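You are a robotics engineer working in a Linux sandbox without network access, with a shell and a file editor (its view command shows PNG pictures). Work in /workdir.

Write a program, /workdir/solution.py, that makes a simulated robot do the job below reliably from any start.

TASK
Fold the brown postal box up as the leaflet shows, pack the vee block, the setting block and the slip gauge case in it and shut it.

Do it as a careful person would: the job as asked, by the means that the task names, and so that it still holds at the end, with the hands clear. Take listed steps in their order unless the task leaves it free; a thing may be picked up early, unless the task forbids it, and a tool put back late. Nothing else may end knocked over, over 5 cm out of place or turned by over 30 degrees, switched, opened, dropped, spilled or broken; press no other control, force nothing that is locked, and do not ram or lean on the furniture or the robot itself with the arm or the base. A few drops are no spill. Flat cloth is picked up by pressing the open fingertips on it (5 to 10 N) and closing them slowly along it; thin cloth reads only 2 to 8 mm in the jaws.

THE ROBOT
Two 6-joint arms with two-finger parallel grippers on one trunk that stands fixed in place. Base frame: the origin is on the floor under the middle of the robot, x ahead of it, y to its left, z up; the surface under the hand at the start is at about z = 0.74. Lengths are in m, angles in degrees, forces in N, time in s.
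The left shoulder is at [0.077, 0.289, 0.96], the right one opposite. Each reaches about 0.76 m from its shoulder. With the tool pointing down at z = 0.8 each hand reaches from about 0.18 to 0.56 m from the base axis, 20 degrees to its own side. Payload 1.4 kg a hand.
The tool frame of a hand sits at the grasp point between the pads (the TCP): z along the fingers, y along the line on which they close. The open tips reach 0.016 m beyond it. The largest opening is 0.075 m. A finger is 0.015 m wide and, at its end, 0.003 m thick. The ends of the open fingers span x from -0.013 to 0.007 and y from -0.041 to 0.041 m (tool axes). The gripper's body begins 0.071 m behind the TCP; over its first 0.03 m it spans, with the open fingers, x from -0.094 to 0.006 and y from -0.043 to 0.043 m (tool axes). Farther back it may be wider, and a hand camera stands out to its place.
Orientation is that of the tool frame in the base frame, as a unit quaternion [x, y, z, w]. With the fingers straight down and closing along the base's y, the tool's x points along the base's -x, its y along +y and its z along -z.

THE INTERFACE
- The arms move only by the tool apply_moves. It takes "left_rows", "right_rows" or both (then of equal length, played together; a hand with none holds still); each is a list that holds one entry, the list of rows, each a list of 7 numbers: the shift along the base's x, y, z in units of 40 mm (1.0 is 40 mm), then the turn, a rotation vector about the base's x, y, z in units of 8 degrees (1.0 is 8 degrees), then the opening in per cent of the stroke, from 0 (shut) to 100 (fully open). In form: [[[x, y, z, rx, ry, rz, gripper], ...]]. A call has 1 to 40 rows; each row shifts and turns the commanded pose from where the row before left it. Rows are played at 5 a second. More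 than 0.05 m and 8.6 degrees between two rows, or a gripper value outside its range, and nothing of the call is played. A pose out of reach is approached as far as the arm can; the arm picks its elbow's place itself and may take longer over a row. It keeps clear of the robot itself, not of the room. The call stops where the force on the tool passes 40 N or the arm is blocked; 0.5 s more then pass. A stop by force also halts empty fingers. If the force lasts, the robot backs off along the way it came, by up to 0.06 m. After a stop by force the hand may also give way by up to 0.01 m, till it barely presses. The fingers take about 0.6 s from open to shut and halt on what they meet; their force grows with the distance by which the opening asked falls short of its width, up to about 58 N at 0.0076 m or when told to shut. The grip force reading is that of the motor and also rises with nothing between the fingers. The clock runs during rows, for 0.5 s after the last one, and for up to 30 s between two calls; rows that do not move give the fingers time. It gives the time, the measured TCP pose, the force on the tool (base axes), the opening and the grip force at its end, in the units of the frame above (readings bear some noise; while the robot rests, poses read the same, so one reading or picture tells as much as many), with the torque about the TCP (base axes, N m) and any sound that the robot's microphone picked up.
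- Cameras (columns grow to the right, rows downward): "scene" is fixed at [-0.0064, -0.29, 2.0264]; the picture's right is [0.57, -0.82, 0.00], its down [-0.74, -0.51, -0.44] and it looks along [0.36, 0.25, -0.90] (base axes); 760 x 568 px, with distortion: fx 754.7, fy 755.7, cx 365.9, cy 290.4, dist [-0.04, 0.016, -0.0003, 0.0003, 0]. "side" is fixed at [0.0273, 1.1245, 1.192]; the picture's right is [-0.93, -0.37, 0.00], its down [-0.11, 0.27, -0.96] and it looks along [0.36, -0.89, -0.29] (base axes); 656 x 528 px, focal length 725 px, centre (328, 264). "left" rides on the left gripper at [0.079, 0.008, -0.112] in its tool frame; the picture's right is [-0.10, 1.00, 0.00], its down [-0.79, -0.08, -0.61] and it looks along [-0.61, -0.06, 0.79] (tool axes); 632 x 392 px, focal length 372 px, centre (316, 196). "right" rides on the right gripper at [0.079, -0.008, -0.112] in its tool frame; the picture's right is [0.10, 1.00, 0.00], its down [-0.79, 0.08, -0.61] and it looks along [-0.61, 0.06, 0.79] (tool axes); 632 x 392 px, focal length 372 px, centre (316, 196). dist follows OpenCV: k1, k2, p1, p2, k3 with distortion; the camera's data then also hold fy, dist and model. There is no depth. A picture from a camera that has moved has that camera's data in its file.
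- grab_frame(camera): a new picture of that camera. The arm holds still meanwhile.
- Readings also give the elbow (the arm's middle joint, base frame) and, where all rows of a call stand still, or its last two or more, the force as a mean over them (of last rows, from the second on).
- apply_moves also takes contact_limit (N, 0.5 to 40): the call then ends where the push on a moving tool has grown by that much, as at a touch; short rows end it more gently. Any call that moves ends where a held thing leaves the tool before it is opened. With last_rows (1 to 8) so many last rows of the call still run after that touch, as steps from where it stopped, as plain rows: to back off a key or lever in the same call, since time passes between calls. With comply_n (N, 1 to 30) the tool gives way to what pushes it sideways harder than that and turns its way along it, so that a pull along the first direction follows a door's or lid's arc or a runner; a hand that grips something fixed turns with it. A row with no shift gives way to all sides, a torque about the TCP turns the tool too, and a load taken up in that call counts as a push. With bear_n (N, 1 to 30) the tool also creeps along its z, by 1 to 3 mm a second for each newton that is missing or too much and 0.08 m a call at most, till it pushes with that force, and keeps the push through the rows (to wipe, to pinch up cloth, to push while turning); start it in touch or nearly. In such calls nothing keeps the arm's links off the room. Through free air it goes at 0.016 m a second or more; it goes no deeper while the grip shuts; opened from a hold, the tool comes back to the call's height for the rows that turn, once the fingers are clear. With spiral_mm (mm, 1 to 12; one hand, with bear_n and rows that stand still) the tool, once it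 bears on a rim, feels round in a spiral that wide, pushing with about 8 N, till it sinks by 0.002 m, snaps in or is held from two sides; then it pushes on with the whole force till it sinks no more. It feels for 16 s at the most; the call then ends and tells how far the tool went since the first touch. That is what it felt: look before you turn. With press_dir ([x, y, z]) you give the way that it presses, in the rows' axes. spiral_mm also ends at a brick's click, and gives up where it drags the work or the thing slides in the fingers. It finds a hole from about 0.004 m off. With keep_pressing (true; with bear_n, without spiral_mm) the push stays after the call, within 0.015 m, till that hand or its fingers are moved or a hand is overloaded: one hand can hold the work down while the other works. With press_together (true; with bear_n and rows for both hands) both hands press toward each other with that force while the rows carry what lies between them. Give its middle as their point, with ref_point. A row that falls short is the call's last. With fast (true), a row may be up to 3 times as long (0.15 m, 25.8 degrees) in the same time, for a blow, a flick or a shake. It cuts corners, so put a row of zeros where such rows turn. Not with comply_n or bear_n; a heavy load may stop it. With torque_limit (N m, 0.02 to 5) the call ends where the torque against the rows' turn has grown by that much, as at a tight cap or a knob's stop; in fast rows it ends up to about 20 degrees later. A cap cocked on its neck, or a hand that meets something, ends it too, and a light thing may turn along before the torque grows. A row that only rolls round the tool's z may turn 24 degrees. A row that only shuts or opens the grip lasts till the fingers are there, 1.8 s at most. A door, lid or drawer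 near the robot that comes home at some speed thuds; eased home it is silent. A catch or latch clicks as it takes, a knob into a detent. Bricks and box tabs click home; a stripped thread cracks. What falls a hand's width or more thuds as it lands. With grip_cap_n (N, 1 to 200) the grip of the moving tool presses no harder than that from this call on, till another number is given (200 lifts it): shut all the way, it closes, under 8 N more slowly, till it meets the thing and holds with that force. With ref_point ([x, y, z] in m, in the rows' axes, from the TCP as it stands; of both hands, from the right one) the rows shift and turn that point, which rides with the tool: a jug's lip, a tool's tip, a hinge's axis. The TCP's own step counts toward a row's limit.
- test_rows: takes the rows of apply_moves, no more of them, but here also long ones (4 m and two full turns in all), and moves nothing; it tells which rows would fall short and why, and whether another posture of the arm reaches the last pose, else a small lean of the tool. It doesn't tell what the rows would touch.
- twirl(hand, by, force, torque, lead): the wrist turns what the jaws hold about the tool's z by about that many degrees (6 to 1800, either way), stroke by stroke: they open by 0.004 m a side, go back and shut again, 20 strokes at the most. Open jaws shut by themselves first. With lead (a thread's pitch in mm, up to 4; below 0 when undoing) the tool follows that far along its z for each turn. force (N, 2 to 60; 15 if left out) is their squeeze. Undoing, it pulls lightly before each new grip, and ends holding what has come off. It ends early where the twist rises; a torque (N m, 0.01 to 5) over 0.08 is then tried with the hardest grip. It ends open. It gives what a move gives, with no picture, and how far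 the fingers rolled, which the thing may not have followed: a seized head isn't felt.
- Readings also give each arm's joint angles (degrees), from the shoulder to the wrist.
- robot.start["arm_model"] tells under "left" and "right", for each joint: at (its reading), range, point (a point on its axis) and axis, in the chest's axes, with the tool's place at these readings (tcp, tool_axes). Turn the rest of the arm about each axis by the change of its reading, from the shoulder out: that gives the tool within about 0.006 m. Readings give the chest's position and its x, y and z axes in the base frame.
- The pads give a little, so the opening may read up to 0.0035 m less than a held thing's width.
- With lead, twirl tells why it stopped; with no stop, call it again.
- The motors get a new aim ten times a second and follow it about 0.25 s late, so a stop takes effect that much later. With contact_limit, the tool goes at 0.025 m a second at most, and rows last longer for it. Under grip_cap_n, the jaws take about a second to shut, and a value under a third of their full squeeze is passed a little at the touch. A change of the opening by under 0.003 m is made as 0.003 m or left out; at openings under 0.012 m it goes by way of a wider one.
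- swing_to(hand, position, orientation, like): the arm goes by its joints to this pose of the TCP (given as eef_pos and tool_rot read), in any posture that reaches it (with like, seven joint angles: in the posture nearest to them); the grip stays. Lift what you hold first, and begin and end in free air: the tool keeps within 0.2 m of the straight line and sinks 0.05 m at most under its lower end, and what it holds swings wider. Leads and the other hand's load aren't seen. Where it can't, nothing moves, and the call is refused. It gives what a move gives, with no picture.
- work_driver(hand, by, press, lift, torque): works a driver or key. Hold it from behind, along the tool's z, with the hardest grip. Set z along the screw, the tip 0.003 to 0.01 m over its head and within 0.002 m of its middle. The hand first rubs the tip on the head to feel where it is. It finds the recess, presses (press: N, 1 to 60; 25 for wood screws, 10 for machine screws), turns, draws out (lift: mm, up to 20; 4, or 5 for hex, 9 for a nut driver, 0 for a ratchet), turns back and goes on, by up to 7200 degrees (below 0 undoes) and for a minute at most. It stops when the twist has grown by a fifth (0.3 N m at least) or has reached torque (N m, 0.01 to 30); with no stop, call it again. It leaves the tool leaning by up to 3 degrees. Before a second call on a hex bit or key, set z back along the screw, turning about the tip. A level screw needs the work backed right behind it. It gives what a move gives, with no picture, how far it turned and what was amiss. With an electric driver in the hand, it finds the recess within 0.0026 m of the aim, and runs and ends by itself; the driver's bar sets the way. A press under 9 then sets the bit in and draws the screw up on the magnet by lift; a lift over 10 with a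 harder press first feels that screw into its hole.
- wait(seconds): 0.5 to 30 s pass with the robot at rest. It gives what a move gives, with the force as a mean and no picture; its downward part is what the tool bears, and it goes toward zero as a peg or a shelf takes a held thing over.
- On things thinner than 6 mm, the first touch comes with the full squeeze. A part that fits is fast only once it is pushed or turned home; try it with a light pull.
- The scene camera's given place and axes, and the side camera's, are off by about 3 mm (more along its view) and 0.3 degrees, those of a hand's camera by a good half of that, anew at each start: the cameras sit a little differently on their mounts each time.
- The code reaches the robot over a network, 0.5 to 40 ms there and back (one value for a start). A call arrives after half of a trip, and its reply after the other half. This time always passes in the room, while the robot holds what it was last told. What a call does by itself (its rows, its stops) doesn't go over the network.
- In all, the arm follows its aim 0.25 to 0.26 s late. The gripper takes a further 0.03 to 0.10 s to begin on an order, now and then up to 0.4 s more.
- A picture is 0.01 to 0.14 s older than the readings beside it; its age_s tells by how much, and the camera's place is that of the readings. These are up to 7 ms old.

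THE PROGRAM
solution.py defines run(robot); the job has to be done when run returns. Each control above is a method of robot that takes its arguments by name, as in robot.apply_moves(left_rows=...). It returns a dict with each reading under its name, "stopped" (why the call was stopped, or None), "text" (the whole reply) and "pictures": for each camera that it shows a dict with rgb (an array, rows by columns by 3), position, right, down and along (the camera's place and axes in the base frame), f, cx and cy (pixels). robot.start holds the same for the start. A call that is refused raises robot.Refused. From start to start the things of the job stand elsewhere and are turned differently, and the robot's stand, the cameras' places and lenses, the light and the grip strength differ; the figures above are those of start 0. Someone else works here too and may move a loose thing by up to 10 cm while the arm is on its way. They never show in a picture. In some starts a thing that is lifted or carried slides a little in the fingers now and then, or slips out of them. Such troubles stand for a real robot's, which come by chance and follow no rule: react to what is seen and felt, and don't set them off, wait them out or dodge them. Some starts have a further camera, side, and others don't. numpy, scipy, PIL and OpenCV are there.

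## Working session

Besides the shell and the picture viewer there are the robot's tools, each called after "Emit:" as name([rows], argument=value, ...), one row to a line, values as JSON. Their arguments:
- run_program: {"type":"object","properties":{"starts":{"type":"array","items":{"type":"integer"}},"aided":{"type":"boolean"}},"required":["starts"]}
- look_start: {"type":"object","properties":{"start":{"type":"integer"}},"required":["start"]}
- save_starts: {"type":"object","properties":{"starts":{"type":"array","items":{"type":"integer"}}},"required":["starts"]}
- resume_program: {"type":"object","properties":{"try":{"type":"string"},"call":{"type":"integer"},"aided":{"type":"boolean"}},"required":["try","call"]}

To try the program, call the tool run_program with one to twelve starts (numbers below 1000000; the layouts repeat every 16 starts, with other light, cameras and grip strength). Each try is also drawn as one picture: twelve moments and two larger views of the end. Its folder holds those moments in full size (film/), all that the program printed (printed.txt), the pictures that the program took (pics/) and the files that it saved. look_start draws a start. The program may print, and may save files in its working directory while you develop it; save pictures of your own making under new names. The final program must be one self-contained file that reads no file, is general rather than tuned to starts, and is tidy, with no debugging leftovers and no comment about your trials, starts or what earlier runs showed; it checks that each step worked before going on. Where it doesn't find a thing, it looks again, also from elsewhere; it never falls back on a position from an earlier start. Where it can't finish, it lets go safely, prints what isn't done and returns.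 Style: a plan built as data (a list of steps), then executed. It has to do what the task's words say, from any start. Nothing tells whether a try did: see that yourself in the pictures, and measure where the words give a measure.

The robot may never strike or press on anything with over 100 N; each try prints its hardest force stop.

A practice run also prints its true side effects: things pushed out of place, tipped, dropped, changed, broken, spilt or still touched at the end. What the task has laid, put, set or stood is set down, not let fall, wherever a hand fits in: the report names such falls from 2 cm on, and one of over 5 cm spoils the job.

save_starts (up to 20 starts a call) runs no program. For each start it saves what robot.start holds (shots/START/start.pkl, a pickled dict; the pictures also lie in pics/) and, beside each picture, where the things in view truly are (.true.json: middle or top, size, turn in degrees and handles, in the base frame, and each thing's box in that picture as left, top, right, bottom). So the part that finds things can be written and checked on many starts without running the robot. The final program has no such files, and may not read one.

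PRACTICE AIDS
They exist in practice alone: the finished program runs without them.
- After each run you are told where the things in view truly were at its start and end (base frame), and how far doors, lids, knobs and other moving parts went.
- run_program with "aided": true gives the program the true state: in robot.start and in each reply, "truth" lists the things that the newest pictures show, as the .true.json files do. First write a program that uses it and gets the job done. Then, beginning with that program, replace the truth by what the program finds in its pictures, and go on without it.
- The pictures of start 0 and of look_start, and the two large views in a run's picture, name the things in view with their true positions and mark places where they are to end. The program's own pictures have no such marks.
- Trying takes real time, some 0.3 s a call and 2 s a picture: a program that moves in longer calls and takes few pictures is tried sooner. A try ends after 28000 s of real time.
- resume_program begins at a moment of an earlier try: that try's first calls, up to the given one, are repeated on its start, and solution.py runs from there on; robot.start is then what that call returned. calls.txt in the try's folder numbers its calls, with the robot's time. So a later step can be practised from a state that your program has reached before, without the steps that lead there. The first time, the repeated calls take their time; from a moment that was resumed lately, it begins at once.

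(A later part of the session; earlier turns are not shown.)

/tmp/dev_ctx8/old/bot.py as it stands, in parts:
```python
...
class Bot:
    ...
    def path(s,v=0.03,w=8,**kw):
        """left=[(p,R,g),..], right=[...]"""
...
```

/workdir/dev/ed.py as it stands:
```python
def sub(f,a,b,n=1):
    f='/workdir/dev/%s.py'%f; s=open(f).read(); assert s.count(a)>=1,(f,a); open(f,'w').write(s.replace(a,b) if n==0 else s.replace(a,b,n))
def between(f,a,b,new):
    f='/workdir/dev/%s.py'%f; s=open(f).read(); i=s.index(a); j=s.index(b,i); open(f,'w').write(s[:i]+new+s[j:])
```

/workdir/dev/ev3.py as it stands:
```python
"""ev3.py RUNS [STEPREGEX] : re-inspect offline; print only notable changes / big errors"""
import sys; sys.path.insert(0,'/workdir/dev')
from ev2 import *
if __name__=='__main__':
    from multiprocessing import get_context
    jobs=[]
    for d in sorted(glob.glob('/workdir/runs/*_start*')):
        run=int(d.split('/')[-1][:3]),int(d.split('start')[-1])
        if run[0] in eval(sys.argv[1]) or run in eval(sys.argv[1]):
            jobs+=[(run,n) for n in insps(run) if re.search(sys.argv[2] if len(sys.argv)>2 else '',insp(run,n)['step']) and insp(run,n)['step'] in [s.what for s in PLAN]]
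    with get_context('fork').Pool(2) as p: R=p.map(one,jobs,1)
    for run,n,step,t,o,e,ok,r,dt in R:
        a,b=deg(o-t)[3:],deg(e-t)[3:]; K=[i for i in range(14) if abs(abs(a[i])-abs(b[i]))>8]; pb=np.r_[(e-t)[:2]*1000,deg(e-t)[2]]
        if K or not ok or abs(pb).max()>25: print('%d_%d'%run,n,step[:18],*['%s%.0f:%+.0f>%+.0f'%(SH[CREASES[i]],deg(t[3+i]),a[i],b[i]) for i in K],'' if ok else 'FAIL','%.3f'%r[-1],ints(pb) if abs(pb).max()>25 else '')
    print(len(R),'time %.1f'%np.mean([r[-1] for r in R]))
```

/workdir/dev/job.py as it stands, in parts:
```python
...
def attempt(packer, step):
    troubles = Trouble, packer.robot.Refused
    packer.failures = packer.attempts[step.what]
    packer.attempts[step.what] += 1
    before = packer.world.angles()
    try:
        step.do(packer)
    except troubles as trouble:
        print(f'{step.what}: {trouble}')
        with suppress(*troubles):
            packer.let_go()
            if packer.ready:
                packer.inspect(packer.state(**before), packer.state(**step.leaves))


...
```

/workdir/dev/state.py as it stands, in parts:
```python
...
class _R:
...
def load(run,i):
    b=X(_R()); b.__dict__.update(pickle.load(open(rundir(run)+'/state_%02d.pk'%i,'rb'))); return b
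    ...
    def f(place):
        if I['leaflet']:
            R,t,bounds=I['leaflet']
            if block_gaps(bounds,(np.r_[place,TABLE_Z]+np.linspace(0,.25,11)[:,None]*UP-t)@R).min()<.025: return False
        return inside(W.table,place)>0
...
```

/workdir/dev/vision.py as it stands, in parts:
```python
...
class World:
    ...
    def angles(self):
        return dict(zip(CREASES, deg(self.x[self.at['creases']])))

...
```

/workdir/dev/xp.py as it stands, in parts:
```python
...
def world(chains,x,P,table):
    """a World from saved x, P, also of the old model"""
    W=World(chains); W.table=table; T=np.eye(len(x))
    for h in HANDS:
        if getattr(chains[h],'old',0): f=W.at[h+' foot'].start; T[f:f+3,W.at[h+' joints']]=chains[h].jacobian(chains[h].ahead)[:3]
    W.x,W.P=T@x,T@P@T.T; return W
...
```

```bash
cd /workdir && pkill -f dev/ev3.py; dmesg 2>/dev/null | grep -i -E "oom|killed" | tail -5; for s in 21 26 29; do echo == $s; tail -n 3 runs/159_start$s/log.txt; grep -c . runs/159_start$s/log.txt; grep "real=" runs/159_start$s/log.txt | tail -1; done; cat dev/brief.py; python3 dev/brief.py 159 | grep -v "click, click => " | cut -c1-260
```

```text
== 21
  Fold.do.ways right room 16 merit 103 (joints 17) #22 (375,71,125)
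  TEXT stopped in row 7 (right hand): the force on the tool passed its limit at 40 N (the readings are from after the stop); the commanded pose is now the measured one
haul the side- up: stopped in row 7 (right hand): the force on the tool passed its limit at 40 N (the readings are from after the stop); the commanded pose is now the measured one
14
2 haul the side- up  t=63.6 call=40 real=95
== 26
  Fold.do.ways right room 17 merit 104 (box 21) #22 (407,148,-56)
  TEXT stopped in row 7 (right hand): the force on the tool passed its limit at 40 N (the readings are from after the stop); the commanded pose is now the measured one
haul the side+ up: stopped in row 7 (right hand): the force on the tool passed its limit at 40 N (the readings are from after the stop); the commanded pose is now the measured one
32
6 haul the side+ up  t=351.7 call=137 real=1112
== 29
  Fold.do.ways left room 16 merit 110 (joints 16) #63 (404,69,20)
  TEXT stopped in row 7 (right hand): the force on the tool passed its limit at 40 N (the readings are from after the stop); the commanded pose is now the measured one
turn the wing+ in: stopped in row 7 (right hand): the force on the tool passed its limit at 40 N (the readings are from after the stop); the commanded pose is now the measured one
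91
26 turn the wing+ in  t=1127.2 call=358 real=3639
"""compact summary of run logs: python3 dev/brief.py RUN..."""
import sys,glob,re
for r in sys.argv[1:]:
  for d in sorted(glob.glob('/workdir/runs/%03d_*'%int(r))):
    L=open(d+'/log.txt').read().split('\n'); blocks=[]
    for l in L:
        if re.match(r'\d+ ',l): blocks.append([l])
        elif blocks: blocks[-1].append(l)
    print('==',d[14:],L[-2][:100])
    for b,n in zip(blocks,blocks[1:]+[['end']]):
        again=n[0].split()[0]==b[0].split()[0] or (n[0]=='end' and 'LEFT []' not in L[-2]) or (n[0]!='end' and int(n[0].split()[0])<int(b[0].split()[0]))
        odd=[l for l in b[1:] if (': ' in l and 'click' not in l)]
        if odd or (again and not ('pack' in b[0] and 'set_aside' in b[1])):
            print(' ',re.sub(r' +t=\S+| real.*','',b[0]),'|',' '.join(re.sub(r' merit.*?#',' #',re.sub(r'\S*ways |box\(-?[01],-?[01],-?[01]\) ','',l.strip()))[:110] for l in b[1:] if l.strip() and not l.startswith(('LEFT','  TEXT stop'))))
== 159_start18 LEFT [] t=1583 real=4711
  31 pack the setting block call=420 | shifts.by_grip right setting block room 7 #83 (439,68,-13) (578,-113,119) -> (521,-157,-162) => i157 peak 15 | err w-+17
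  32 pack the slip gauge case call=468 | shifts.by_touch right slip gauge case room 23 #5 (440,68,-13) sight v167 corr (-1,-2,-5) (603,-12,97) -> (590,-133,95) => i169 peak 10 | err w-+18
  32 pack the slip gauge case call=480 | shifts.by_grip right slip gauge case room 6 #37 (440,67,-13) sight v173 corr (-3,-1,0) (590,-133,96) -> (532,-154,16) => i175 peak 18 | err w-+15
== 159_start20 LEFT [] t=1767 real=5021
  22 bring the slip gauge case within reach call=275 | shifts.by_touch right slip gauge case room 12 #15 (413,108,25) sight v99 corr (-6,-4,-1) (716,-21,66) -> (631,59,69) => i101 peak 11
  22 bring the slip gauge case within reach call=287 | shifts.by_touch right slip gauge case room 29 #71 (413,108,25) sight v106 corr (-1,-5,0) (631,61,69) -> (599,99,72) => i108 peak 7
  22 bring the slip gauge case within reach call=299 | shifts.by_touch left slip gauge case room 24 #47 (413,108,25) sight v113 corr (0,-3,1) (600,103,73) -> (638,25,71) => i115 peak 8
  22 bring the slip gauge case within reach call=312 | shifts.by_push right slip gauge case room 19 #71 (413,108,25) sight v120 corr (0,-5,-0) (45,70) (638,27,70) -> (620,50,75) => i122 peak 9
  22 bring the slip gauge case within reach call=325 | shifts.by_push right slip gauge case room 17 #111 (413,108,25) sight v127 corr (-1,-3,3) (30,70) (620,53,74) -> (623,115,80) => i129 peak 11
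  22 bring the slip gauge case within reach call=338 | shifts.by_touch left slip gauge case room 29 #29 (413,108,25) sight v134 corr (4,-2,0) (627,120,81) -> (622,40,79) => i136 peak 5
  22 bring the slip gauge case within reach call=351 | shifts.by_touch right slip gauge case room 20 #51 (412,108,25) sight v141 corr (1,-4,0) (623,42,78) -> (589,123,81) => i143 peak 9
  22 bring the slip gauge case within reach call=364 | shifts.by_touch left slip gauge case room 23 #67 (413,108,25) sight v148 corr (1,-3,1) (591,127,81) -> (623,48,80) => i150 peak 7
  22 bring the slip gauge case within reach call=377 | shifts.by_push right slip gauge case room 19 #71 (413,108,25) sight v155 corr (-2,-4,-1) (30,70) (623,51,79) -> (596,114,86) => i157 peak 9
  32 pack the slip gauge case call=541 | shifts.by_touch right slip gauge case room 22 #9 (404,132,3) sight v214 corr (-2,-4,-2) (626,56,85) -> (566,-47,84) => i216 peak 11 | err w-+25
  33 shut the lid call=578 | left room 15 #10 (405,133,3) sight v225 corr (0,-4,-0) => i226 box(-3,17,-4) be+=89 bk=85 lid=82 fl=85 peak 9 | err w-+17
== 159_start21 haul the side- up: stopped in row 7 (right hand): the force on the tool passed its limit at 40 N (th
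  2 haul the side- up call=40 | shifts.by_grip right vee block room 15 #72 (328,158,156) (555,71,25) -> (520,-186,193) => i22 peak 13 move_box.by_grip right room 31 #14 (327,158,156) => i27 box(4,4,0) peak 6 right room 16 #22 (375,71,125) haul the side- up: st
== 159_start26 haul the side+ up: stopped in row 7 (right hand): the force on the tool passed its limit at 40 N (th
  1 lift the back ear- call=25 | move_box.by_touch left room 31 #0 (454,241,-18) => i17 box(-1,9,-3) peak 7 left room 18 #18 (402,198,-22) => i21 be-=3 peak 25 | err be-+6
  1 lift the back ear- call=51 | left room 18 #18 (403,198,-22) => i25 be-=40 peak 24
  6 haul the side+ up call=137 | right room 17 #22 (407,148,-56) haul the side+ up: stopped in row 7 (right hand): the force on the tool passed its limit at 40 N (the readings
== 159_start27 haul the side- up: the fingers did not close on the card
  2 haul the side- up call=40 | shifts.by_grip right vee block room 25 #138 (360,65,-75) sight v20 corr (-2,-3,3) (449,-68,185) -> (426,-220,193) => i22 peak 10 move_box.by_grip left room 26 #13 (360,64,-75) haul the side- up: the fingers did not close on the 
== 159_start29 turn the wing+ in: stopped in row 7 (right hand): the force on the tool passed its limit at 40 N (th
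  10 turn the back ear+ in call=156 | left room 16 #6 (379,150,-25) turn the back ear+ in: the box has been moved => i62 peak 18
  11 turn the front ear- in call=179 | shifts.by_grip right vee block room 26 #36 (377,152,-24) sight v70 corr (-2,-3,3) (438,-88,21) -> (412,-218,12) => i72 peak 10 move_box.by_grip left room 19 #14 (377,152,-24) => i77 box(5,-2,-0) peak 5 right room 13 #8 (4
  12 turn the front ear+ in call=231 | left room 19 #5 (407,71,25) => i89 fe+=84 peak 19
  26 turn the wing+ in call=358 | move_box.by_grip right room 19 #12 (442,68,34) => i126 box(3,-2,-0) peak 5 left room 16 #63 (404,69,20) turn the wing+ in: stopped in row 7 (right hand): the force on the tool passed its limit at 40 N (the readings
== 159_start33 LEFT [] t=1420 real=4611
== 159_start35 LEFT [] t=1479 real=4632
  12 turn the front ear+ in call=189 | move_box.by_grip left room 21 #14 (461,129,24) => i76 peak 9 left room 15 #5 (420,132,24) => i80 fe+=84 peak 19
  18 roll the inner wall over call=251 | move_box.by_grip left room 26 #66 (422,133,24) => i97 box(3,0,1) peak 4 right room 18 #0 (423,71,16) => i101 fr=89 tp=79 in=100 peak 23 | err tp+11 in-10
  32 pack the slip gauge case call=441 | shifts.by_grip right slip gauge case room 14 #83 (441,71,-13) sight v159 corr (-3,2,-0) (565,-157,108) -> (525,-156,17) => i161 peak 12
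```

```bash
cd /workdir && python3 - <<'E'
import sys; sys.path.insert(0,'dev')
from ed import *
sub('job',"""    before = packer.world.angles()
    try:""","""    before = {name: packer.world.angles()[name] for name in step.leaves}
    try:""")
E
for f in runs/1[2-5]*/log.txt; do grep -H "^[a-z].*: " $f | cut -c6-130; done | grep -v "^15[0-8]" | tail -50; cat dev/motion.py
```

```text
134_start18/log.txt:roll the inner wall over: stopped in row 2 (right hand): the force on the tool passed its limit at 40 N (
134_start18/log.txt:pack the slip gauge case: stopped in row 4 (left hand): the force on the tool passed its limit at 40 N (t
134_start20/log.txt:fold the side- over: stopped in row 26 (left hand): the force on the tool passed its limit at 40 N (the r
134_start20/log.txt:crease the side-: stopped in row 26 (left hand): the force on the tool passed its limit at 40 N (the read
134_start20/log.txt:crease the side-: stopped in row 24 (left hand): the force on the tool passed its limit at 40 N (the read
134_start20/log.txt:crease the side-: stopped in row 26 (left hand): the force on the tool passed its limit at 40 N (the read
134_start20/log.txt:roll the inner wall over: stopped in row 2 (right hand): the force on the tool passed its limit at 40 N (
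134_start20/log.txt:pack the slip gauge case: stopped in row 4 (right hand): the force on the tool passed its limit at 40 N (
134_start21/log.txt:haul the side+ up: the box has been moved
134_start26/log.txt:turn the front ear+ in: the box has been moved
134_start26/log.txt:pack the vee block: the vee block has been moved
134_start26/log.txt:pack the vee block: the vee block has been moved
134_start26/log.txt:pack the vee block: the vee block has been moved
134_start26/log.txt:pack the vee block: the vee block has been moved
134_start26/log.txt:pack the vee block: the vee block has been moved
137_start20/log.txt:fold the side- over: stopped in row 24 (left hand): the force on the tool passed its limit at 40 N (the r
143_start17/log.txt:lift the back ear-: stopped in row 4 (right hand): the force on the tool passed its limit at 40 N (the re
143_start19/log.txt:crease the side-: stopped in row 13 (left hand): the force on the tool passed its limit at 40 N (the read
143_start19/log.txt:roll the inner wall over: stopped in row 2 (right hand): the force on the tool passed its limit at 42 N (
143_start19/log.txt:pack the vee block: the vee block is gone from its place
143_start22/log.txt:pack the slip gauge case: out of reach of the left hand
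143_start22/log.txt:pack the slip gauge case: the slip gauge case is not in sight
143_start22/log.txt:pack the slip gauge case: the slip gauge case is not in sight
143_start22/log.txt:pack the slip gauge case: the slip gauge case is not in sight
143_start22/log.txt:pack the slip gauge case: stopped in row 8 (right hand): the arm was blocked (forearm on something outsid
143_start22/log.txt:pack the slip gauge case: the slip gauge case is not in sight
143_start22/log.txt:pack the slip gauge case: the slip gauge case is not in sight
143_start22/log.txt:pack the slip gauge case: the slip gauge case is not in sight
143_start22/log.txt:pack the slip gauge case: the slip gauge case is not in sight
143_start22/log.txt:pack the slip gauge case: stopped in row 9 (right hand): the arm was blocked (forearm on something outsid
143_start24/log.txt:bend its top over: stopped in row 40 (right hand): the force on the tool passed its limit at 40 N (the re
143_start24/log.txt:shut the lid: the box has been moved
143_start26/log.txt:roll the inner wall over: stopped in row 2 (right hand): the force on the tool passed its limit at 40 N (
143_start26/log.txt:pack the vee block: stopped in row 4 (right hand): the force on the tool passed its limit at 40 N (the re
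143_start26/log.txt:pack the vee block: stopped in row 4 (right hand): the force on the tool passed its limit at 40 N (the re
148_start22/log.txt:shut the lid: the box has been moved
148_start26/log.txt:pack the vee block: the vee block is out of reach
148_start26/log.txt:turn the wing- in: the box has been moved
148_start26/log.txt:crease the wing-: the box does not look as it should
148_start26/log.txt:shut the lid: the box has been moved
148_start26/log.txt:shut the lid: the box has been moved
148_start27/log.txt:pack the vee block: the item is not in the fingers
148_start27/log.txt:turn the flap in: the fingers did not close on the card
148_start29/log.txt:turn the front ear+ in: the box has been moved
148_start30/log.txt:pack the vee block: the item is not in the fingers
159_start21/log.txt:haul the side- up: stopped in row 7 (right hand): the force on the tool passed its limit at 40 N (the rea
159_start26/log.txt:haul the side+ up: stopped in row 7 (right hand): the force on the tool passed its limit at 40 N (the rea
159_start27/log.txt:haul the side- up: the fingers did not close on the card
159_start29/log.txt:turn the back ear+ in: the box has been moved
159_start29/log.txt:turn the wing+ in: stopped in row 7 (right hand): the force on the tool passed its limit at 40 N (the rea
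from finding import *

LAG = rad([0.35, 1.1, 0.8, 0.7, 0.75, 0.65])
STIFFNESS = np.array([80.0, 80, 80, 10, 10, 10])
ROOMY = 16


class Key(NamedTuple):
    """A pose on a hand's way: the point between the fingertips, the tool's axes, and how to get there."""
    tip: np.ndarray
    R: np.ndarray
    opening: float
    push: np.ndarray = np.zeros(3)
    twist: np.ndarray = np.zeros(3)
    pace: float = 1.0
    pause: int = 0
    note: str = ''
    squeeze: float = 30.0

    def within(self, frame):
        R, t = frame
        return self._replace(tip=R @ self.tip + t, R=R @ self.R, push=R @ self.push, twist=R @ self.twist)

    def but(self, opening=None, back=0.0, shift=(0, 0, 0), **changes):
        """A plain key near this one; lengths in mm."""
        return Key(self.tip + (np.array(shift) - back * self.R[:, 2]) / 1000, self.R,
                   self.opening if opening is None else opening / 1000, **{'squeeze': self.squeeze, **changes})


# Where each hand waits, with its camera on the middle of the table.
LOOKOUTS = {'left': Key(np.array([0.31, 0.39, 0.96]), Rz(-72) @ Ry(-15) @ DOWN, STROKE),
            'right': Key(np.array([0.29, -0.30, 0.96]), Rz(66) @ Ry(-24) @ DOWN, STROKE)}


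def columns(keys, *fields):
    return [np.array([getattr(key, field) for key in keys]) for field in fields]


class Arm:
    def __init__(self, name, start):
        self.name = name
        self.chain = Chain(start['arm_model'][name], np.array(start['chest position']))
        self.read(start)
        self.forget()

    def read(self, reply):
        coarse = rad(np.array(reply[self.name + '_joint angles'])[self.chain.used])
        J = self.chain.jacobian(coarse)[:3]
        miss = np.array(reply[self.name + '_eef_pos']) - self.chain.forward(coarse)[0]
        self.q = coarse + J.T @ np.linalg.solve(J @ J.T + 0.01 * np.eye(3), miss)
        self.opening = reply[self.name + '_gripper_width']

    def forget(self):
        """Take the measured pose for the commanded one."""
        self.goal, self.command, self.grip = self.q, self.chain.forward(self.q)[:2], self.opening
        self.lag, self.key, self.unsure = np.zeros(6), None, True

    def astray(self):
        """Whether, in free air, the robot's command may differ from the one reckoned here."""
        (p, R), (wanted_p, wanted_R) = self.chain.forward(self.q)[:2], self.chain.forward(self.goal)[:2]
        return self.unsure or math.dist(p, wanted_p) > 0.01 or np.linalg.norm(unspin(R @ wanted_R.T)) > rad(3)

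    def friction(self, q):
        p, R, points, axes = self.chain.forward(q)
        masses = np.vstack([points[2:], p + R @ [-0.04, 0, -0.09]]) - points[1]
        load = [12.5, 7.25, 2.25, 4, 6] @ np.cross(masses, UP) @ axes[1]
        return LAG * [1, 0.55 + abs(load) / 14, 1, 1, 1, 1]

    def row(self, q, opening, longest):
        """The row that brings the joints to q in spite of their friction."""
        self.lag = np.clip(self.lag + (q - self.goal) / rad(0.2), -1, 1) if (q != self.goal).any() else self.lag
        p, R = self.chain.forward(np.clip(q + self.lag * self.friction(q), *(self.chain.limits + [0.02, -0.02]).T))[:2]
        shift, turn = p - self.command[0], deg(unspin(R @ self.command[1].T))
        shift *= min(1, longest * 0.049 / (np.linalg.norm(shift) + 1e-12))
        turn *= min(1, longest * 8.5 / (np.linalg.norm(turn) + 1e-12))
        self.goal, self.grip = q, opening
        self.command = (self.command[0] + shift, spin(rad(turn)) @ self.command[1])
        return [*(shift / 0.04).tolist(), *(turn / 8).tolist(), float(np.clip(opening / STROKE * 100, 0, 100))]


class Body:
    """Moves the arms to true poses, allowing for the errors of their readings and the softness of their joints."""

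    def __init__(self, robot):
        self.robot = robot
        self.arms = {hand: Arm(hand, robot.start) for hand in HANDS}
        self.world = World({hand: arm.chain for hand, arm in self.arms.items()})
        self.casts, self.blocks, self.bounds = {}, {}, None
        self.reply, self.laden, self.heard, self.offset = robot.start, None, '', np.zeros(3)
        self.mover, self.failures = HANDS[0], 0

    def take(self, reply):
        self.reply = reply
        self.heard += ' '.join(re.findall(r'heard:.*', reply['text']))
        for arm in self.arms.values():
            arm.read(reply)

    def view(self, camera, reply=None):
        reply, arm = reply or self.robot.grab_frame(camera=camera), self.arms.get(camera)
        view = View(camera, reply['pictures'][camera], arm and arm.q, self.casts.get(camera))
        self.casts[camera] = view.cast
        self.world.aim(view)
        view.hide(block_corners(np.eye(3), 0, CHEST))
        for hand in HANDS:
            for solid in arm_solids(self.balls(hand), 0.002 if hand == camera else 0.012):
                view.hide(solid)
        return view

    def feet(self):
        return [self.arms[hand].chain.foot[:2] for hand in HANDS]

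    def key_at(self, hand, q):
        p, R = self.world.arm(hand, q)[:2]
        return Key(p + TIP * R[:, 2], R, self.arms[hand].grip)

    def measured(self, hand):
        return self.key_at(hand, self.arms[hand].q)

    def wanted(self, hand):
        return self.arms[hand].key or self.key_at(hand, self.arms[hand].goal)

    def readings(self, hand, tip, R):
        """The joint readings at true poses, and how far each lies beyond the arm's length."""
        turn, shift = self.world.foot(hand)
        true, over = self.arms[hand].chain.inverse((tip - TIP * R[..., 2] - shift) @ turn, turn.T @ R)
        q = true
        for _ in range(3):
            q = true - self.world.joint_error(hand, q)
        return q, over

    def solve(self, hand, tip, R, push=None, twist=None):
        """Joint angles to ask for, and by how many degrees or mm they keep within the arm's range."""
        chain = self.arms[hand].chain
        asked, over = self.readings(hand, tip, R)
        if push is not None:
            points, axes = self.world.arm(hand, asked)[2:]
            moments = np.cross(tip[..., None, :] - points, push[..., None, :]) + twist[..., None, :]
            asked = asked + (moments * axes).sum(-1) / STIFFNESS
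        margin = deg(np.minimum(asked - chain.limits[:, 0], chain.limits[:, 1] - asked)) - [0, 0, 18, 0, 0, 0]
        return asked, np.minimum(margin.min(-1) - 2, -over * np.where(over > 0, 200, 1000))

    def joints(self, hand, keys):
        return self.solve(hand, *columns(keys, 'tip', 'R', 'push', 'twist'))

    def balls(self, hand, q=None, opening=None):
        arm = self.arms[hand]
        q, opening = (arm.q, arm.opening) if q is None else (q, opening)
        return arm_balls(arm.chain, self.world.arm(hand, q), opening)

    def told_balls(self, hand, q, opening):
        """The arm as the robot's own guard against collisions sees it."""
        chain = self.arms[hand].chain
        return arm_balls(chain, chain.forward(q), opening)

    def claim(self, hand):
        """The room that an arm takes now."""
        return np.stack([self.balls(hand), self.told_balls(hand, self.arms[hand].goal, self.arms[hand].grip)])

    def gaps(self, hand, asked, opening, partner=None, centres=None, box=None, touch=None):
        """Room to spare, in mm, for each row of joint angles. The fingers may meet the panels in `touch`."""
        told = self.told_balls(hand, asked, opening)
        centres = self.balls(hand, asked, opening) if centres is None else centres
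        column = self.arms[hand].chain.foot + [[0, 0, 0.8], [0, 0, 1.0]]
        (Rb, tb), placed = box or (self.world.box(), fold(self.world.angles()))
        far = BALL_DEPTH > (0 if touch is None else 0.05)
        apart, radii = centres[:, far], RADII[far]
        gaps = {'table': apart[..., 2] - radii - TABLE_Z + 0.002,
                'box': panel_gaps(placed, (apart - tb) @ Rb) - radii + 0.004,
                'chest': np.minimum(block_gaps(CHEST, told) - 0.021, block_gaps(CHEST, centres) - 0.005) - RADII,
                'shoulder': (block_gaps(column, told) - RADII)[:, :HAND_COUNT] - 0.075,
                'upper arm': np.linalg.norm(told[:, HAND_COUNT - 1, None] - told[:, -2:], axis=-1) - 0.085}
        if touch is not None:
            near = ~far & (BALL_DEPTH > 0.005)
            others = [name for name in NAMES if name not in touch]
            gaps['fingers'] = 3 * (panel_gaps(placed, (centres[:, near] - tb) @ Rb, others) - RADII[near])
            low = centres[..., 2] < TABLE_Z + 0.008
            gaps['edge'] = np.where(low, inside(self.world.table, centres[..., :2]) - 0.004, 1)
        if self.bounds is not None:
            gaps['walls'] = inside(self.bounds, centres[:, COARSE, :2]) - RADII[COARSE] + ROOMY / 1000
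        for name, (R, t, bounds) in self.blocks.items():
            gap = block_gaps(bounds, (centres - t) @ R) - RADII
            gaps[name] = gap - 0.012 if name == 'leaflet' else 2 * gap
        if partner is not None:
            gaps['other arm'] = arm_gaps(centres, told, partner)[:, None]
        return {name: 1000 * gap.min(-1) for name, gap in gaps.items()}

    def play(self, hand, way, **options):
        """Play rows of (joint angles, opening)."""
        arm, idle, self.mover = self.arms[hand], self.arms[other(hand)], hand
        while way:
            rows = [arm.row(*step, 3 if 'fast' in options else 1) for step in way[:40]]
            self.take(self.robot.apply_moves(**{hand + '_rows': [rows]}, **options))
            stopped, held = self.reply['stopped'] or '', idle.key
            if stopped:
                arm.forget()
                idle.forget()
                if self.laden or 'left the tool' not in stopped:
                    raise Trouble(stopped)
                if held:
                    self.follow(idle.name, [held])
            elif 'out of reach' in self.reply['text']:
                arm.forget()
                raise Trouble(f'the {hand} hand fell short')
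            row = re.search(r'row (\d+)', stopped)
            way = way[max(1, int(row[1])) if row else 40:]

    def follow(self, hand, keys):
        """Go through keys on straight lines."""
        rows = [self.wanted(hand)]
        for b in keys:
            a = rows[-1]
            turn = unspin(b.R @ a.R.T)
            count = math.ceil(max(math.dist(a.tip, b.tip) / 0.012, deg(np.linalg.norm(turn)) / 5.5,
                                  math.dist(a.push, b.push) / 3, 0.01) / b.pace)
            rows += [Key(a.tip + s * (b.tip - a.tip), spin(s * turn) @ a.R, *(x + s * (y - x) for x, y in zip(a[2:5], b[2:5])))
                     for s in np.arange(1, count) / count] + [b] * (1 + b.pause)
        q, margin = self.joints(hand, rows[1:])
        if margin.min() < -2:
            raise Trouble(f'out of reach of the {hand} hand')
        self.play(hand, [(angles, key.opening) for angles, key in zip(q, rows[1:])], grip_cap_n=keys[-1].squeeze)
        self.arms[hand].key = keys[-1]

    def settle(self, hand):
        """Nudge the joints that friction holds off their goals."""
        arm = self.arms[hand]
        for _ in range(2):
            if np.linalg.norm(self.measured(hand).tip - self.key_at(hand, arm.goal).tip) < 0.0015:
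                break
            miss = arm.goal - arm.q
            grow = np.where(miss * arm.lag > 0, np.minimum(np.abs(miss) / arm.friction(arm.q), 1), 0)
            arm.lag = np.where(np.abs(miss) > rad(0.12), np.sign(miss) * (1 + grow), 0)
            self.play(hand, [(arm.goal, arm.grip)] * 2)

    def trim(self, hand):
        """Make up for the sag under a load."""
        goal, shift = self.wanted(hand), np.zeros(3)
        for _ in range(3):
            miss = goal.tip - self.offset - self.measured(hand).tip
            if np.linalg.norm(miss) < 0.003:
                break
            shift += 0.8 * miss
            self.follow(hand, [goal._replace(tip=goal.tip + shift, pause=1)])
        self.offset = self.offset + shift

    def feel(self, hand):
        """Take over where the edge that a finger pushes on has turned out to be."""
        way = unit(self.wanted(hand).push * [1, 1, 0])
        self.offset = way * np.clip((self.measured(hand).tip - self.wanted(hand).tip) @ way, -0.008, 0.008)

    def borne(self, hand):
        if self.measured(hand).tip[2] < self.wanted(hand).tip[2] - 0.011:
            raise Trouble('the fingers missed the wall')

    def pinched(self, hand):
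        if not 0.0007 < self.arms[hand].opening < 0.012:
            raise Trouble('the fingers did not close on the card')

    def doubled(self, hand):
        if self.arms[hand].opening > 0.027 or self.measured(hand).tip[2] > self.wanted(hand).tip[2] + 0.018:
            raise Trouble('the inner wall did not come down')

    def gripped(self, hand):
        if not 0.034 < self.arms[hand].opening < 0.049:
            raise Trouble('the item is not in the fingers')
        self.laden = self.laden or self.wanted(hand)

    def set_down(self, hand):
        self.gripped(hand)
        self.laden = None

    def perform(self, hand, keys):
        """Go through keys given in the box's frame, and at each note do what it names."""
        part, self.offset = [], np.zeros(3)
        for key, after in zip(keys, [*keys[1:], None]):
            R, t = self.world.box()
            part.append(key.within((R, t + self.offset)))
            if key.note or after is None or after.squeeze != key.squeeze:
                self.follow(hand, part)
                part = []
            if key.note:
                getattr(self, key.note)(hand)

    def route(self, hand, key):
        """Joint angles at the corners of a free way to the key."""
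        arm, partner = self.arms[hand], self.claim(other(hand))
        here, box = self.key_at(hand, arm.goal), (self.world.box(), fold(self.world.angles()))
        opening = max(arm.grip, key.opening)

        def room(q, opening=opening):
            return np.min(list(self.gaps(hand, q, opening, partner, box=box).values()), axis=0)

        side = 1 if hand == 'left' else -1
        vias = [k.but(back=back, shift=shift) for k in (here, key)
                for back, shift in ((40, (0, 0, 20)), (0, (0, 0, 70)), (0, (-30, 0, 150)), (0, (0, 90 * side, 60)))]
        q, margin = self.joints(hand, [key, *vias, LOOKOUTS[hand]])
        if margin[0] < -1:
            raise Trouble(f'out of reach of the {hand} hand')
        nodes = np.vstack([arm.goal, q[margin >= -1]])
        chance = np.random.default_rng(0)
        pairs = chance.integers(len(nodes), size=(40, 2))
        nodes = np.vstack([nodes, np.clip(nodes[pairs].mean(1) + chance.normal(0, 0.3, (40, 6)),
                                          *(arm.chain.limits + [0.1, -0.1]).T)])
        ends = room(nodes)
        keep = (ends > ROOMY) | (np.arange(len(nodes)) < 2)
        nodes, ends = nodes[keep], np.minimum(ends[keep] - 2, ROOMY)
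        lengths = cdist(nodes, nodes, 'seuclidean', V=[0.3, 0.3, 0.3, 1, 1, 2]) + 0.3
        while True:
            total, before = dijkstra(lengths, indices=1, return_predecessors=True)
            if np.isinf(total[0]):
                raise Trouble(f'no free way for the {hand} hand')
            chain = [0]
            while chain[-1] != 1:
                chain.append(before[chain[-1]])
            for a, b in zip(chain, chain[1:]):
                s = np.linspace(0, 1, 5 + int(lengths[a, b] * 9))
                need = np.minimum(np.minimum(ends[a] + 25 * s, ends[b] + 25 * (1 - s)), ROOMY)
                if (room(nodes[a] + s[:, None] * (nodes[b] - nodes[a])) < need).any():
                    lengths[a, b] = lengths[b, a] = 0
                    break
            else:
                return nodes[chain]

    def travel(self, hand, key):
        """Go to a key through free air."""
        arm, corners, rows = self.arms[hand], self.route(hand, key), []
        self.world.slacken(hand, key is LOOKOUTS[hand])
        for a, b in zip(corners, corners[1:]):
            p, R = arm.chain.forward(np.linspace(a, b, 11))[:2]
            turns = deg(np.linalg.norm(unspin(R[1:] @ R[:-1].transpose(0, 2, 1)), axis=1))
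            count = math.ceil(10 * max(np.linalg.norm(np.diff(p, axis=0), axis=1).max() / 0.05, turns.max() / 13)) + 1
            rows += [a + s * (b - a) for s in np.minimum((np.arange(count) + 0.5) / (count - 1 + 1e-9), 1)]
        self.play(hand, [(q, key.opening) for q in rows + rows[-1:]], fast=True)
        if arm.astray():
            with suppress(self.robot.Refused):
                self.take(self.robot.swing_to(hand=hand, position=arm.command[0].tolist(), like=self.reply[hand + '_joint angles'],
                                              orientation=Rotation.from_matrix(arm.command[1]).as_quat().tolist()))
                arm.unsure = False
        arm.key = key

    def park(self, hand):
        if self.arms[hand].key is not LOOKOUTS[hand]:
            self.travel(hand, LOOKOUTS[hand])

    def rate(self, hand, options, box, touch, partner=None):
        """The room, in mm or degrees, that a hand has in each way of doing a thing, and the room that it takes."""
        (Rb, tb), count = box[0], len(options)
        tip, R, opening, push, twist = (np.array([[key[i] for key in keys] for _, keys in options]) for i in range(5))
        tip, R = tip @ Rb.T + tb, Rb @ R
        asked, margin = self.solve(hand, tip, R, push @ Rb.T, twist @ Rb.T)
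        room = np.where(np.abs(np.diff(asked[..., 5], axis=1)).max(1, initial=0) < 2.6, margin.min(1), -90)
        claims, self.why = [None] * count, ['joints'] * count
        for i, q in zip(np.flatnonzero(room > 0), self.readings(hand, tip[room > 0], R[room > 0])[0]):
            centres = self.balls(hand, q, opening[i])
            gaps = {'joints': room[i], **self.gaps(hand, asked[i], opening[i], partner, centres, box, touch)}
            self.why[i] = min(gaps, key=lambda name: gaps[name].min())
            room[i] = gaps[self.why[i]].min()
            claims[i] = np.concatenate([centres, self.told_balls(hand, asked[i], opening[i])])
        return room, claims

    def choose(self, options, holds=None, hands=HANDS, frame=None, angles=None, touch=NAMES):
        """The best of several (cost, keys in the box's frame) ways to do one thing, and to hold the box meanwhile."""
        box = (frame or self.world.box(), fold({**self.world.angles(), **(angles or {})}))
        best, chance = Choice(-np.inf, -np.inf, None, None, []), np.random.default_rng(self.failures)
        for hand in hands:
            idle = other(hand)
            costs = [cost for cost, _ in options] + min(self.failures, 2) * chance.uniform(0, 4, len(options))
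            q = self.joints(idle, [LOOKOUTS[idle]])[0][0]
            waiting = None if holds else np.stack([self.balls(idle, q, STROKE), self.told_balls(idle, q, STROKE)])
            room, claims = self.rate(hand, options, box, touch, waiting)
            worth, why = merit(room, costs), self.why
            order = np.argsort(-worth)
            if not holds or worth.max() <= 0:
                best = max(best, Choice(worth.max(), room[order[0]], hand, order[0], [], why[order[0]]))
                continue
            own, taken = self.rate(idle, holds, box, ())
            free = np.flatnonzero(own > 0)
            held = np.array([[half[-1] for half in np.split(taken[k], 2)] for k in free])
            for i in order[:40 * bool(len(free))]:
                if worth[i] <= max(best.merit, 0):
                    break
                left = np.minimum(np.minimum(own[free], room[i]), 1000 * arm_gaps(held[:, 0], held[:, 1], claims[i]))
                both = merit(left, [costs[i] + holds[k][0] for k in free])
                k = both.argmax()
                if both[k] > best.merit:
                    best = Choice(both[k], left[k], hand, i, holds[free[k]][1], f'{why[i]} {room[i]:.0f}')
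        return best


class Choice(NamedTuple):
    merit: float
    room: float
    hand: str
    index: int
    hold: list
    why: str = ''


def arm_gaps(centres, told, partner):
    """The room between rows of one arm's postures and all that the other claims, truly and to the robot's guard."""
    gaps = []
    for mine, theirs, spare in zip((centres, told), np.split(partner, 2), (0.008, 0.018)):
        between = cdist(mine[:, COARSE].reshape(-1, 3), theirs[:, COARSE].reshape(-1, 3))
        between = (between - np.tile(RADII[COARSE], len(theirs))).min(1).reshape(len(mine), -1)
        gaps.append((between - RADII[COARSE]).min(1) - spare)
    return np.minimum(*gaps)


def merit(room, cost):
    """Above zero where there is room at all."""
    return np.where(room > 0, 100 + np.minimum(room, ROOMY) - cost, room)
```

```bash
cd /workdir && for s in 21 26 27 29; do echo == $s; tail -n 7 runs/159_start$s/log.txt | cut -c1-150; tail -n 14 runs/159_start$s/calls.txt | cut -c1-120 | tr '\n' ';'; echo; done; sed -n 1,140p dev/moves.py
```

```text
== 21
      (555,71,25) -> (520,-186,193)
    => i22 box(0,0,0) peak 13
  move_box.by_grip right room 31 merit 116 (joints) #14 (327,158,156)
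    => i27 box(4,4,0) peak 6
  Fold.do.ways right room 16 merit 103 (joints 17) #22 (375,71,125)
  TEXT stopped in row 7 (right hand): the force on the tool passed its limit at 40 N (the readings are from after the stop); the commanded pose is now
haul the side- up: stopped in row 7 (right hand): the force on the tool passed its limit at 40 N (the readings are from after the stop); the commanded

== 26
5 lift the front ear+  t=305.8 call=123 real=1042
  Fold.do.ways right room 14 merit 108 (joints 14) #21 (407,148,-56)
    => i50 box(0,1,0) fe+=66 peak 24
6 haul the side+ up  t=351.7 call=137 real=1112
  Fold.do.ways right room 17 merit 104 (box 21) #22 (407,148,-56)
  TEXT stopped in row 7 (right hand): the force on the tool passed its limit at 40 N (the readings are from after the stop); the commanded pose is now
haul the side+ up: stopped in row 7 (right hand): the force on the tool passed its limit at 40 N (the readings are from after the stop); the commanded

== 27
2 haul the side- up  t=63.1 call=40 real=100
  shifts.by_grip right vee block room 25 merit 116 (joints) #138 (360,65,-75)
    sight v20 corr (-2,-3,3)
      (449,-68,185) -> (426,-220,193)
    => i22 box(1,0,-0) peak 10
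  move_box.by_grip left room 26 merit 114 (joints) #13 (360,64,-75)
haul the side- up: the fingers did not close on the card
57 93.7 s apply_moves;58 93.8 s grab_frame;59 93.8 s grab_frame;60 93.9 s grab_frame;61 94.0 s grab_frame;62 95.0 s grab_frame;63 98.5 s apply_moves;64 98.5 s grab_frame;65 102.7 s apply_moves;66 105.1 s apply_moves;67 107.4 s apply_moves;68 107.4 s grab_frame;69 107.5 s grab_frame;70 107.6 s grab_frame;
== 29
    => i121 box(24,-4,9) fl=-2 w-=56 peak 19
26 turn the wing+ in  t=1127.2 call=358 real=3639
  move_box.by_grip right room 19 merit 116 (joints) #12 (442,68,34)
    => i126 box(3,-2,-0) peak 5
  Fold.do.ways left room 16 merit 110 (joints 16) #63 (404,69,20)
  TEXT stopped in row 7 (right hand): the force on the tool passed its limit at 40 N (the readings are from after the stop); the commanded pose is now
turn the wing+ in: stopped in row 7 (right hand): the force on the tool passed its limit at 40 N (the readings are from after the stop); the commanded

from motion import *

FAR_LEANS = (10, 30, 45, 55, 62)


def hand_axes(fingers, camera_side):
    z = unit(fingers)
    x = unit(np.array(camera_side, float) - z * (z @ camera_side))
    return np.c_[x, cross_matrix(z) @ x, z]


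def pose(tip, R, opening, finger=0, **how):
    """A key from lengths in mm; with `finger` (+1 or -1 along the tool's y) the place is that finger's tip."""
    return Key((np.array(tip, float) - R[:, 1] * finger * opening / 2) / 1000, R, opening / 1000, **how)


def on_panel(name, angles, out, along=0.0, above=0.0):
    """A point (mm) given from the middle of a panel's crease, and the panel's axes: out, along, above."""
    middle, way = HINGES[name]
    R, t = panel_frame(name, angles)
    axes = R @ np.c_[cross_matrix(UP) @ way, way, UP]
    return (R @ middle + t) * 1000 + axes @ [out, along, above], axes


def pinch(name, angles, out, along, slant, camera, opening, above=0.0, roll=0.0, **how):
    """The fingers on both faces of a panel, pointing at its crease but for the slant."""
    tip, axes = on_panel(name, angles, out, along, above)
    c, s = math.cos(rad(slant)), math.sin(rad(slant))
    R = about(axes[:, 1], roll) @ hand_axes(axes @ [-c, s, 0], axes @ [s, c, 0] * camera)
    return pose(tip, R, opening, **how)


def variants(way, **choices):
    return [way(**dict(zip(choices, values))) for values in product(*choices.values())]


def pins(us, vs, best, force):
    """Press the blank onto the table with the shut fingers, near the line along which it will be pushed."""
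    def way(spot, lean, yaw):
        down = pose((*spot, 3), spin(rad([*lean, 0])) @ Rz(yaw) @ DOWN, 0, push=-force * UP)
        return 0.2 * np.hypot(*lean) + 0.08 * math.dist(spot, best), [down.but(shift=50 * UP), down.but(shift=4 * UP), down]
    return variants(way, spot=product(us, vs), lean=product((-22, 0, 22), repeat=2), yaw=range(0, 360, 45))


def flicks(name, length, places, leans, now, stages):
    """Push on a panel's edge, towards its crease, and carry it up by friction through stages of
    (angles, distance from the crease, force inwards, force down)."""
    out, along = on_panel(name, {}, 0)[1].T[:2]
    force, height = stages[0][2], on_panel(name, now, length)[0][2]
    under = min(height - 3, 10) if height > 8 else 1.5
    stages = [stage for stage in stages[:-3] if on_panel(name, stage[0], length)[0][2] > height + 5] + stages[-3:]

    def way(place, tilt, camera, lean):
        R = about(out, tilt) @ about(np.cross(UP, out), lean) @ hand_axes(-UP, camera * along)

        def at(angles, s, inward, down=-1.0, above=-under, **how):
            return pose(on_panel(name, angles, s, place, above)[0], R, 60, np.sign(R[:, 1] @ out), push=-inward * out - down * UP, **how)
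        if height > 8:
            meet = [at(now, length, 0, 0, pace=0.6), at(now, length, 0.6 * force, 0.25 * force, pace=0.6)]
            near = meet[0].but(shift=12 * out)
        else:
            near, *meet = (at({}, length + 8, 0, 2, pace=0.5), at({}, length, force, 3, pace=0.6, pause=2), at({}, length, 3, 9, pause=2),
                           at({}, length, force, 3, note='feel'), at({}, length, force, 0))
        clear = at(*stages[-3][:2], 0, 0, -22)
        return 0.4 * abs(tilt) + 0.3 * abs(lean - leans[0]) + 0.05 * abs(place), [
            near.but(shift=45 * UP), near.but(shift=8 * UP, note='settle'), near, *meet,
            *[at(*stage, pace=0.6) for stage in stages[:-1]], at(*stages[-1], above=-1.5, pause=4), clear, clear.but(shift=35 * UP)]
    return variants(way, place=places, tilt=(-20, -12, -6, 0, 6, 12, 20), camera=(-1, 1), lean=leans)


def lifts(ear, angles):
    length, place = 49 if 'front' in ear else 47.2, -4 * np.sign(HINGES[ear][0][0] * HINGES[ear][1][0])
    return flicks(ear, length, [place], (4.5, 2, 8), angles, [({ear: a}, length - inset, *push) for a, inset, *push in (
        (13, 0, 6.5), (26, 0, 5.5, 1), (42, 1, 4, 2.5), (60, 5, 2.4, 1.5), (80, 11, 1.7, 0), (112, 13, 1.4, 0))])


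def wall(front, top, inner):
    return {'front': front, 'top': top, 'inner': inner}


def raises(angles):
    return flicks('inner', 35.6, (-12, 0, 12), (16, 10), angles, [(wall(front, bend, bend), out, force) for front, bend, out, force in (
        (18, 6, 35.6, 5), (35, 10, 35.6, 4.5), (52, 10, 33, 3.5), (72, 10, 28, 3.5), (90, 10, 22, 3.5))])


def ajar(angle):
    """The back and the lid when the lid has come up that far from flat."""
    back = min(0.58 * angle, 90)
    return {'back': back, 'lid': angle - back}


def hoists(angles):
    return flicks('flap', 30.2, (-40, 0, 40), (20, 12), angles, [({'back': back, 'lid': lid}, out, force) for back, lid, out, force in (
        (16, 10, 30, 2), (26, 24, 26, 2), (36, 34, 20, 1.5), (50, 42, 15, 1.3), (70, 48, 12, 1.3))])


def hauls(ear, angles):
    """Stand a side up by its lifted ear, and turn the ear back so that it won't prop the side."""
    side = PANELS[ear][0]
    outward = np.sign(HINGES[ear][0][0] * HINGES[ear][1][0])
    first, (hinge, axis) = angles[side], HINGES[side]

    def way(start, end, camera, bend):
        def at(a, e, slant, torque=0.0, g=0, above=0, **how):
            key = pinch(ear, {ear: e, side: a}, 24, 5 * outward, -slant * outward, camera, g, above, **how)
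            swing = np.cross(axis, key.tip - hinge)
            return key._replace(tip=key.tip + 0.008 * key.R[:, 2], push=torque * swing / (swing @ swing))
        wide, last = at(first, bend, start, 0, 50, -10), at(65, -5, end, 0, 36, pause=1)
        return 0.08 * abs(start - 30) + 0.08 * abs(end - 60) + 0.1 * abs(bend - 65), [
            wide.but(back=45), wide, at(first, bend, start, 0, 24, pace=0.4), at(first, bend, start, pause=2, note='pinched'),
            at(first + 30, bend - 5, (2 * start + end) / 3, 0.16), at(first / 2 + 60, bend - 20, (start + 2 * end) / 3, 0.16),
            at(88, 10, end, 0.12), at(105, -50, end, 0.12, pause=3), at(65, -5, end), last, last.but(back=45)]
    return variants(way, start=(-10, 10, 30), end=(60, 75, 90, 105), camera=(-1, 1), bend=(60, 75))


def lifted(angles, by):
    """The creases when the lid has been pushed up by so many degrees."""
    back = min(angles['back'] + 0.58 * by, 90)
    return {**angles, 'back': back, 'lid': angles['back'] + angles['lid'] + by - back}


def lid_grasps(upper):
    """Slants and camera sides that keep the fingers' broad side off the lid."""
    if not upper:
        return list(product((-30, -15, 0, 15, 30), (-1, 1)))
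    return [(-upper * slant, upper) for slant in (30, 45, 60, 75, 90)] + [(-upper * slant, -upper) for slant in (25, 40, 55)]


def rolls(name, angles):
    """Pinch a wing or the flap of the raised lid and roll it in."""
    now, upper = angles['back'] + angles['lid'], np.sign(HINGES[name][1][1])

    def way(along, grasp, early, lifts, top):
        at = lambda by, a, g=0, **how: pinch(name, {**lifted(angles, by), name: a}, 17, along, *grasp, g, squeeze=45, **how)
        (first, last), start, rest = lifts, angles[name] + early, 0.5 * top
        grip = at(first, start, pause=2, note='pinched')

        def behind(by, gap, opening, **how):
            tip, axes = on_panel(name, lifted(angles, by), 17, along, -gap - early / 5)
            return pose(tip, grip.R, opening, -np.sign(grip.R[:, 1] @ axes[:, 2]), **how)tail: cannot open 'runs/159_start21/calls.txt' for reading: No such file or directory
tail: cannot open 'runs/159_start26/calls.txt' for reading: No such file or directory
tail: cannot open 'runs/159_start29/calls.txt' for reading: No such file or directory
```

```bash
cd /workdir && python3 - <<'E'
import sys; sys.path.insert(0,'dev')
from state import *
for s in (21,26,27,29):
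    F=sorted(glob.glob('runs/159_start%d/v*.pk'%s))[-8:]
    print(s,[(f[-6:-3],d['name'],d['t']) for f in F for d in [pickle.load(open(f,'rb'))]])
E
cat dev/state.py; sed -n 140,409p dev/moves.py | grep -n "^def " 
```

```text
21 [('026', 'right', 103.4), ('027', 'scene', 115.4), ('028', 'left', 115.4), ('029', 'right', 115.4), ('030', 'right', 128.3), ('031', 'scene', 142.1), ('032', 'left', 142.1), ('033', 'right', 142.1)]
26 [('049', 'right', 328.0), ('050', 'scene', 351.7), ('051', 'left', 351.7), ('052', 'right', 351.7), ('053', 'right', 371.8), ('054', 'scene', 387.6), ('055', 'left', 387.6), ('056', 'right', 387.6)]
27 [('022', 'scene', 93.7), ('023', 'left', 93.7), ('024', 'right', 93.7), ('025', 'scene', 93.7), ('026', 'left', 98.5), ('027', 'scene', 107.4), ('028', 'left', 107.4), ('029', 'right', 107.4)]
29 [('124', 'scene', 1127.2), ('125', 'right', 1139.1), ('126', 'scene', 1151.5), ('127', 'left', 1151.5), ('128', 'right', 1151.5), ('129', 'scene', 1171.6), ('130', 'left', 1171.6), ('131', 'right', 1171.6)]
"""load a saved state offline"""
import sys,os; os.environ['OPENBLAS_NUM_THREADS']='1'; sys.path[:0]=['/workdir','/workdir/dev']
from xp import *
import util,glob
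class _R:
    Refused=Exception
    def __init__(s): s.start=util.start(15)
def load(run,i):
    b=X(_R()); b.__dict__.update(pickle.load(open(rundir(run)+'/state_%02d.pk'%i,'rb'))); return b
from mont import mont
def rundir(run):
    if isinstance(run,tuple): return '/workdir/runs/%03d_start%d'%run
    return run if isinstance(run,str) else glob.glob('/workdir/runs/%03d_*'%run)[0]
_CH={}
def chains(run):
    if run not in _CH: _CH[run]=pickle.load(open(sorted(glob.glob(rundir(run)+'/i*.pk'))[0],'rb'))
    return _CH[run]['chains']
def ld(run,n):
    """view, world, record"""
    d=pickle.load(open(rundir(run)+'/v%03d.pk'%n,'rb')); p=dict(d['pic']); p['rgb']=cv2.imdecode(p['rgb'],1)
    v=View(d['name'],p,d['q'],d['cast']); v.clear=np.unpackbits(d['clear'])[:v.clear.size].reshape(v.clear.shape).astype(np.float32); v.n=n
    W=world(chains(run),d['x'],d['P'],_CH[run]['table']); W.aim(v); return v,W,d
def bgr(v,g=.7): return np.ascontiguousarray((255*(v.rgb[...,::-1]/255.)**g).astype(np.uint8))
def insp(run,n): return pickle.load(open(rundir(run)+'/i%03d.pk'%n,'rb'))
def insps(run): return [int(f[-6:-3]) for f in sorted(glob.glob(rundir(run)+'/i*.pk'))]
def crop(v,W,x,size=(420,300),im=None):
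    p=v.project(np.vstack(slabs(x[:3],dict(zip(CREASES,deg(x[3:]))))))
    c=(p.min(0)+p.max(0))/2; s=max((p.max(0)-p.min(0))/size)*1.1
    M=np.array([[1/s,0,size[0]/2-c[0]/s],[0,1/s,size[1]/2-c[1]/s]])
    return cv2.warpAffine(bgr(v) if im is None else im,M,size,flags=cv2.INTER_CUBIC)
def tray(v,x,im=None,size=(630,400),names=('base','side+','side-','front')):
    S=slabs(x[:3],dict(zip(CREASES,deg(x[3:]))))
    p=v.project(np.vstack([S[NAMES.index(n)] for n in names]))
    c=(p.min(0)+p.max(0))/2; s=max((p.max(0)-p.min(0))/size)*1.25
    M=np.array([[1/s,0,size[0]/2-c[0]/s],[0,1/s,size[1]/2-c[1]/s]])
    return cv2.warpAffine(bgr(v) if im is None else im,M,size,flags=cv2.INTER_CUBIC),M

def allowed(W,I):
    def f(place):
        if I['leaflet']:
            R,t,bounds=I['leaflet']
            if block_gaps(bounds,(np.r_[place,TABLE_Z]+np.linspace(0,.25,11)[:,None]*UP-t)@R).min()<.025: return False
        return inside(W.table,place)>0
    return f
def found(v,W,I,known={}):
    c=v.clear.copy(); F=find_items(v,allowed(W,I),lambda p:CARD*(inside(HULLS[0],relative(frame_at(*p,0),W.box())[1][:2])>0),known); v.clear=c
    return {k:(fit_item(v,ITEMS[k],p[:2],p[3])[0],p) for k,p in F.items()}
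13:def presses(angles):
23:def levels(angles):
32:def crimps(ear, angles):
55:def strokes(angles, stages, leanings, ending):
75:def bends(angles):
86:def tucks(angles):
110:def steers(angles, handles, frames, down):
125:def squares(side, angles):
129:def slides(angles, handles, now, goal):
134:def rocks(crease, by, angles):
139:def rakes(name, length, anchor, top, angles):
164:def over(item, R):
171:def hands_over(item, lying, goal, rise, skews=(0,)):
195:def packs(item, start):
199:def nudges(item, start, turn, stroke, bearing):
216:def draws(shift, spot=(0, 30, 3), force=6, weight=1.5, headings=range(0, 360, 20), leans=(0, 20, 40)):
229:def drags(item, start, shift):
235:def shuts(angles):
264:def gazes(target, distance, roll):
```

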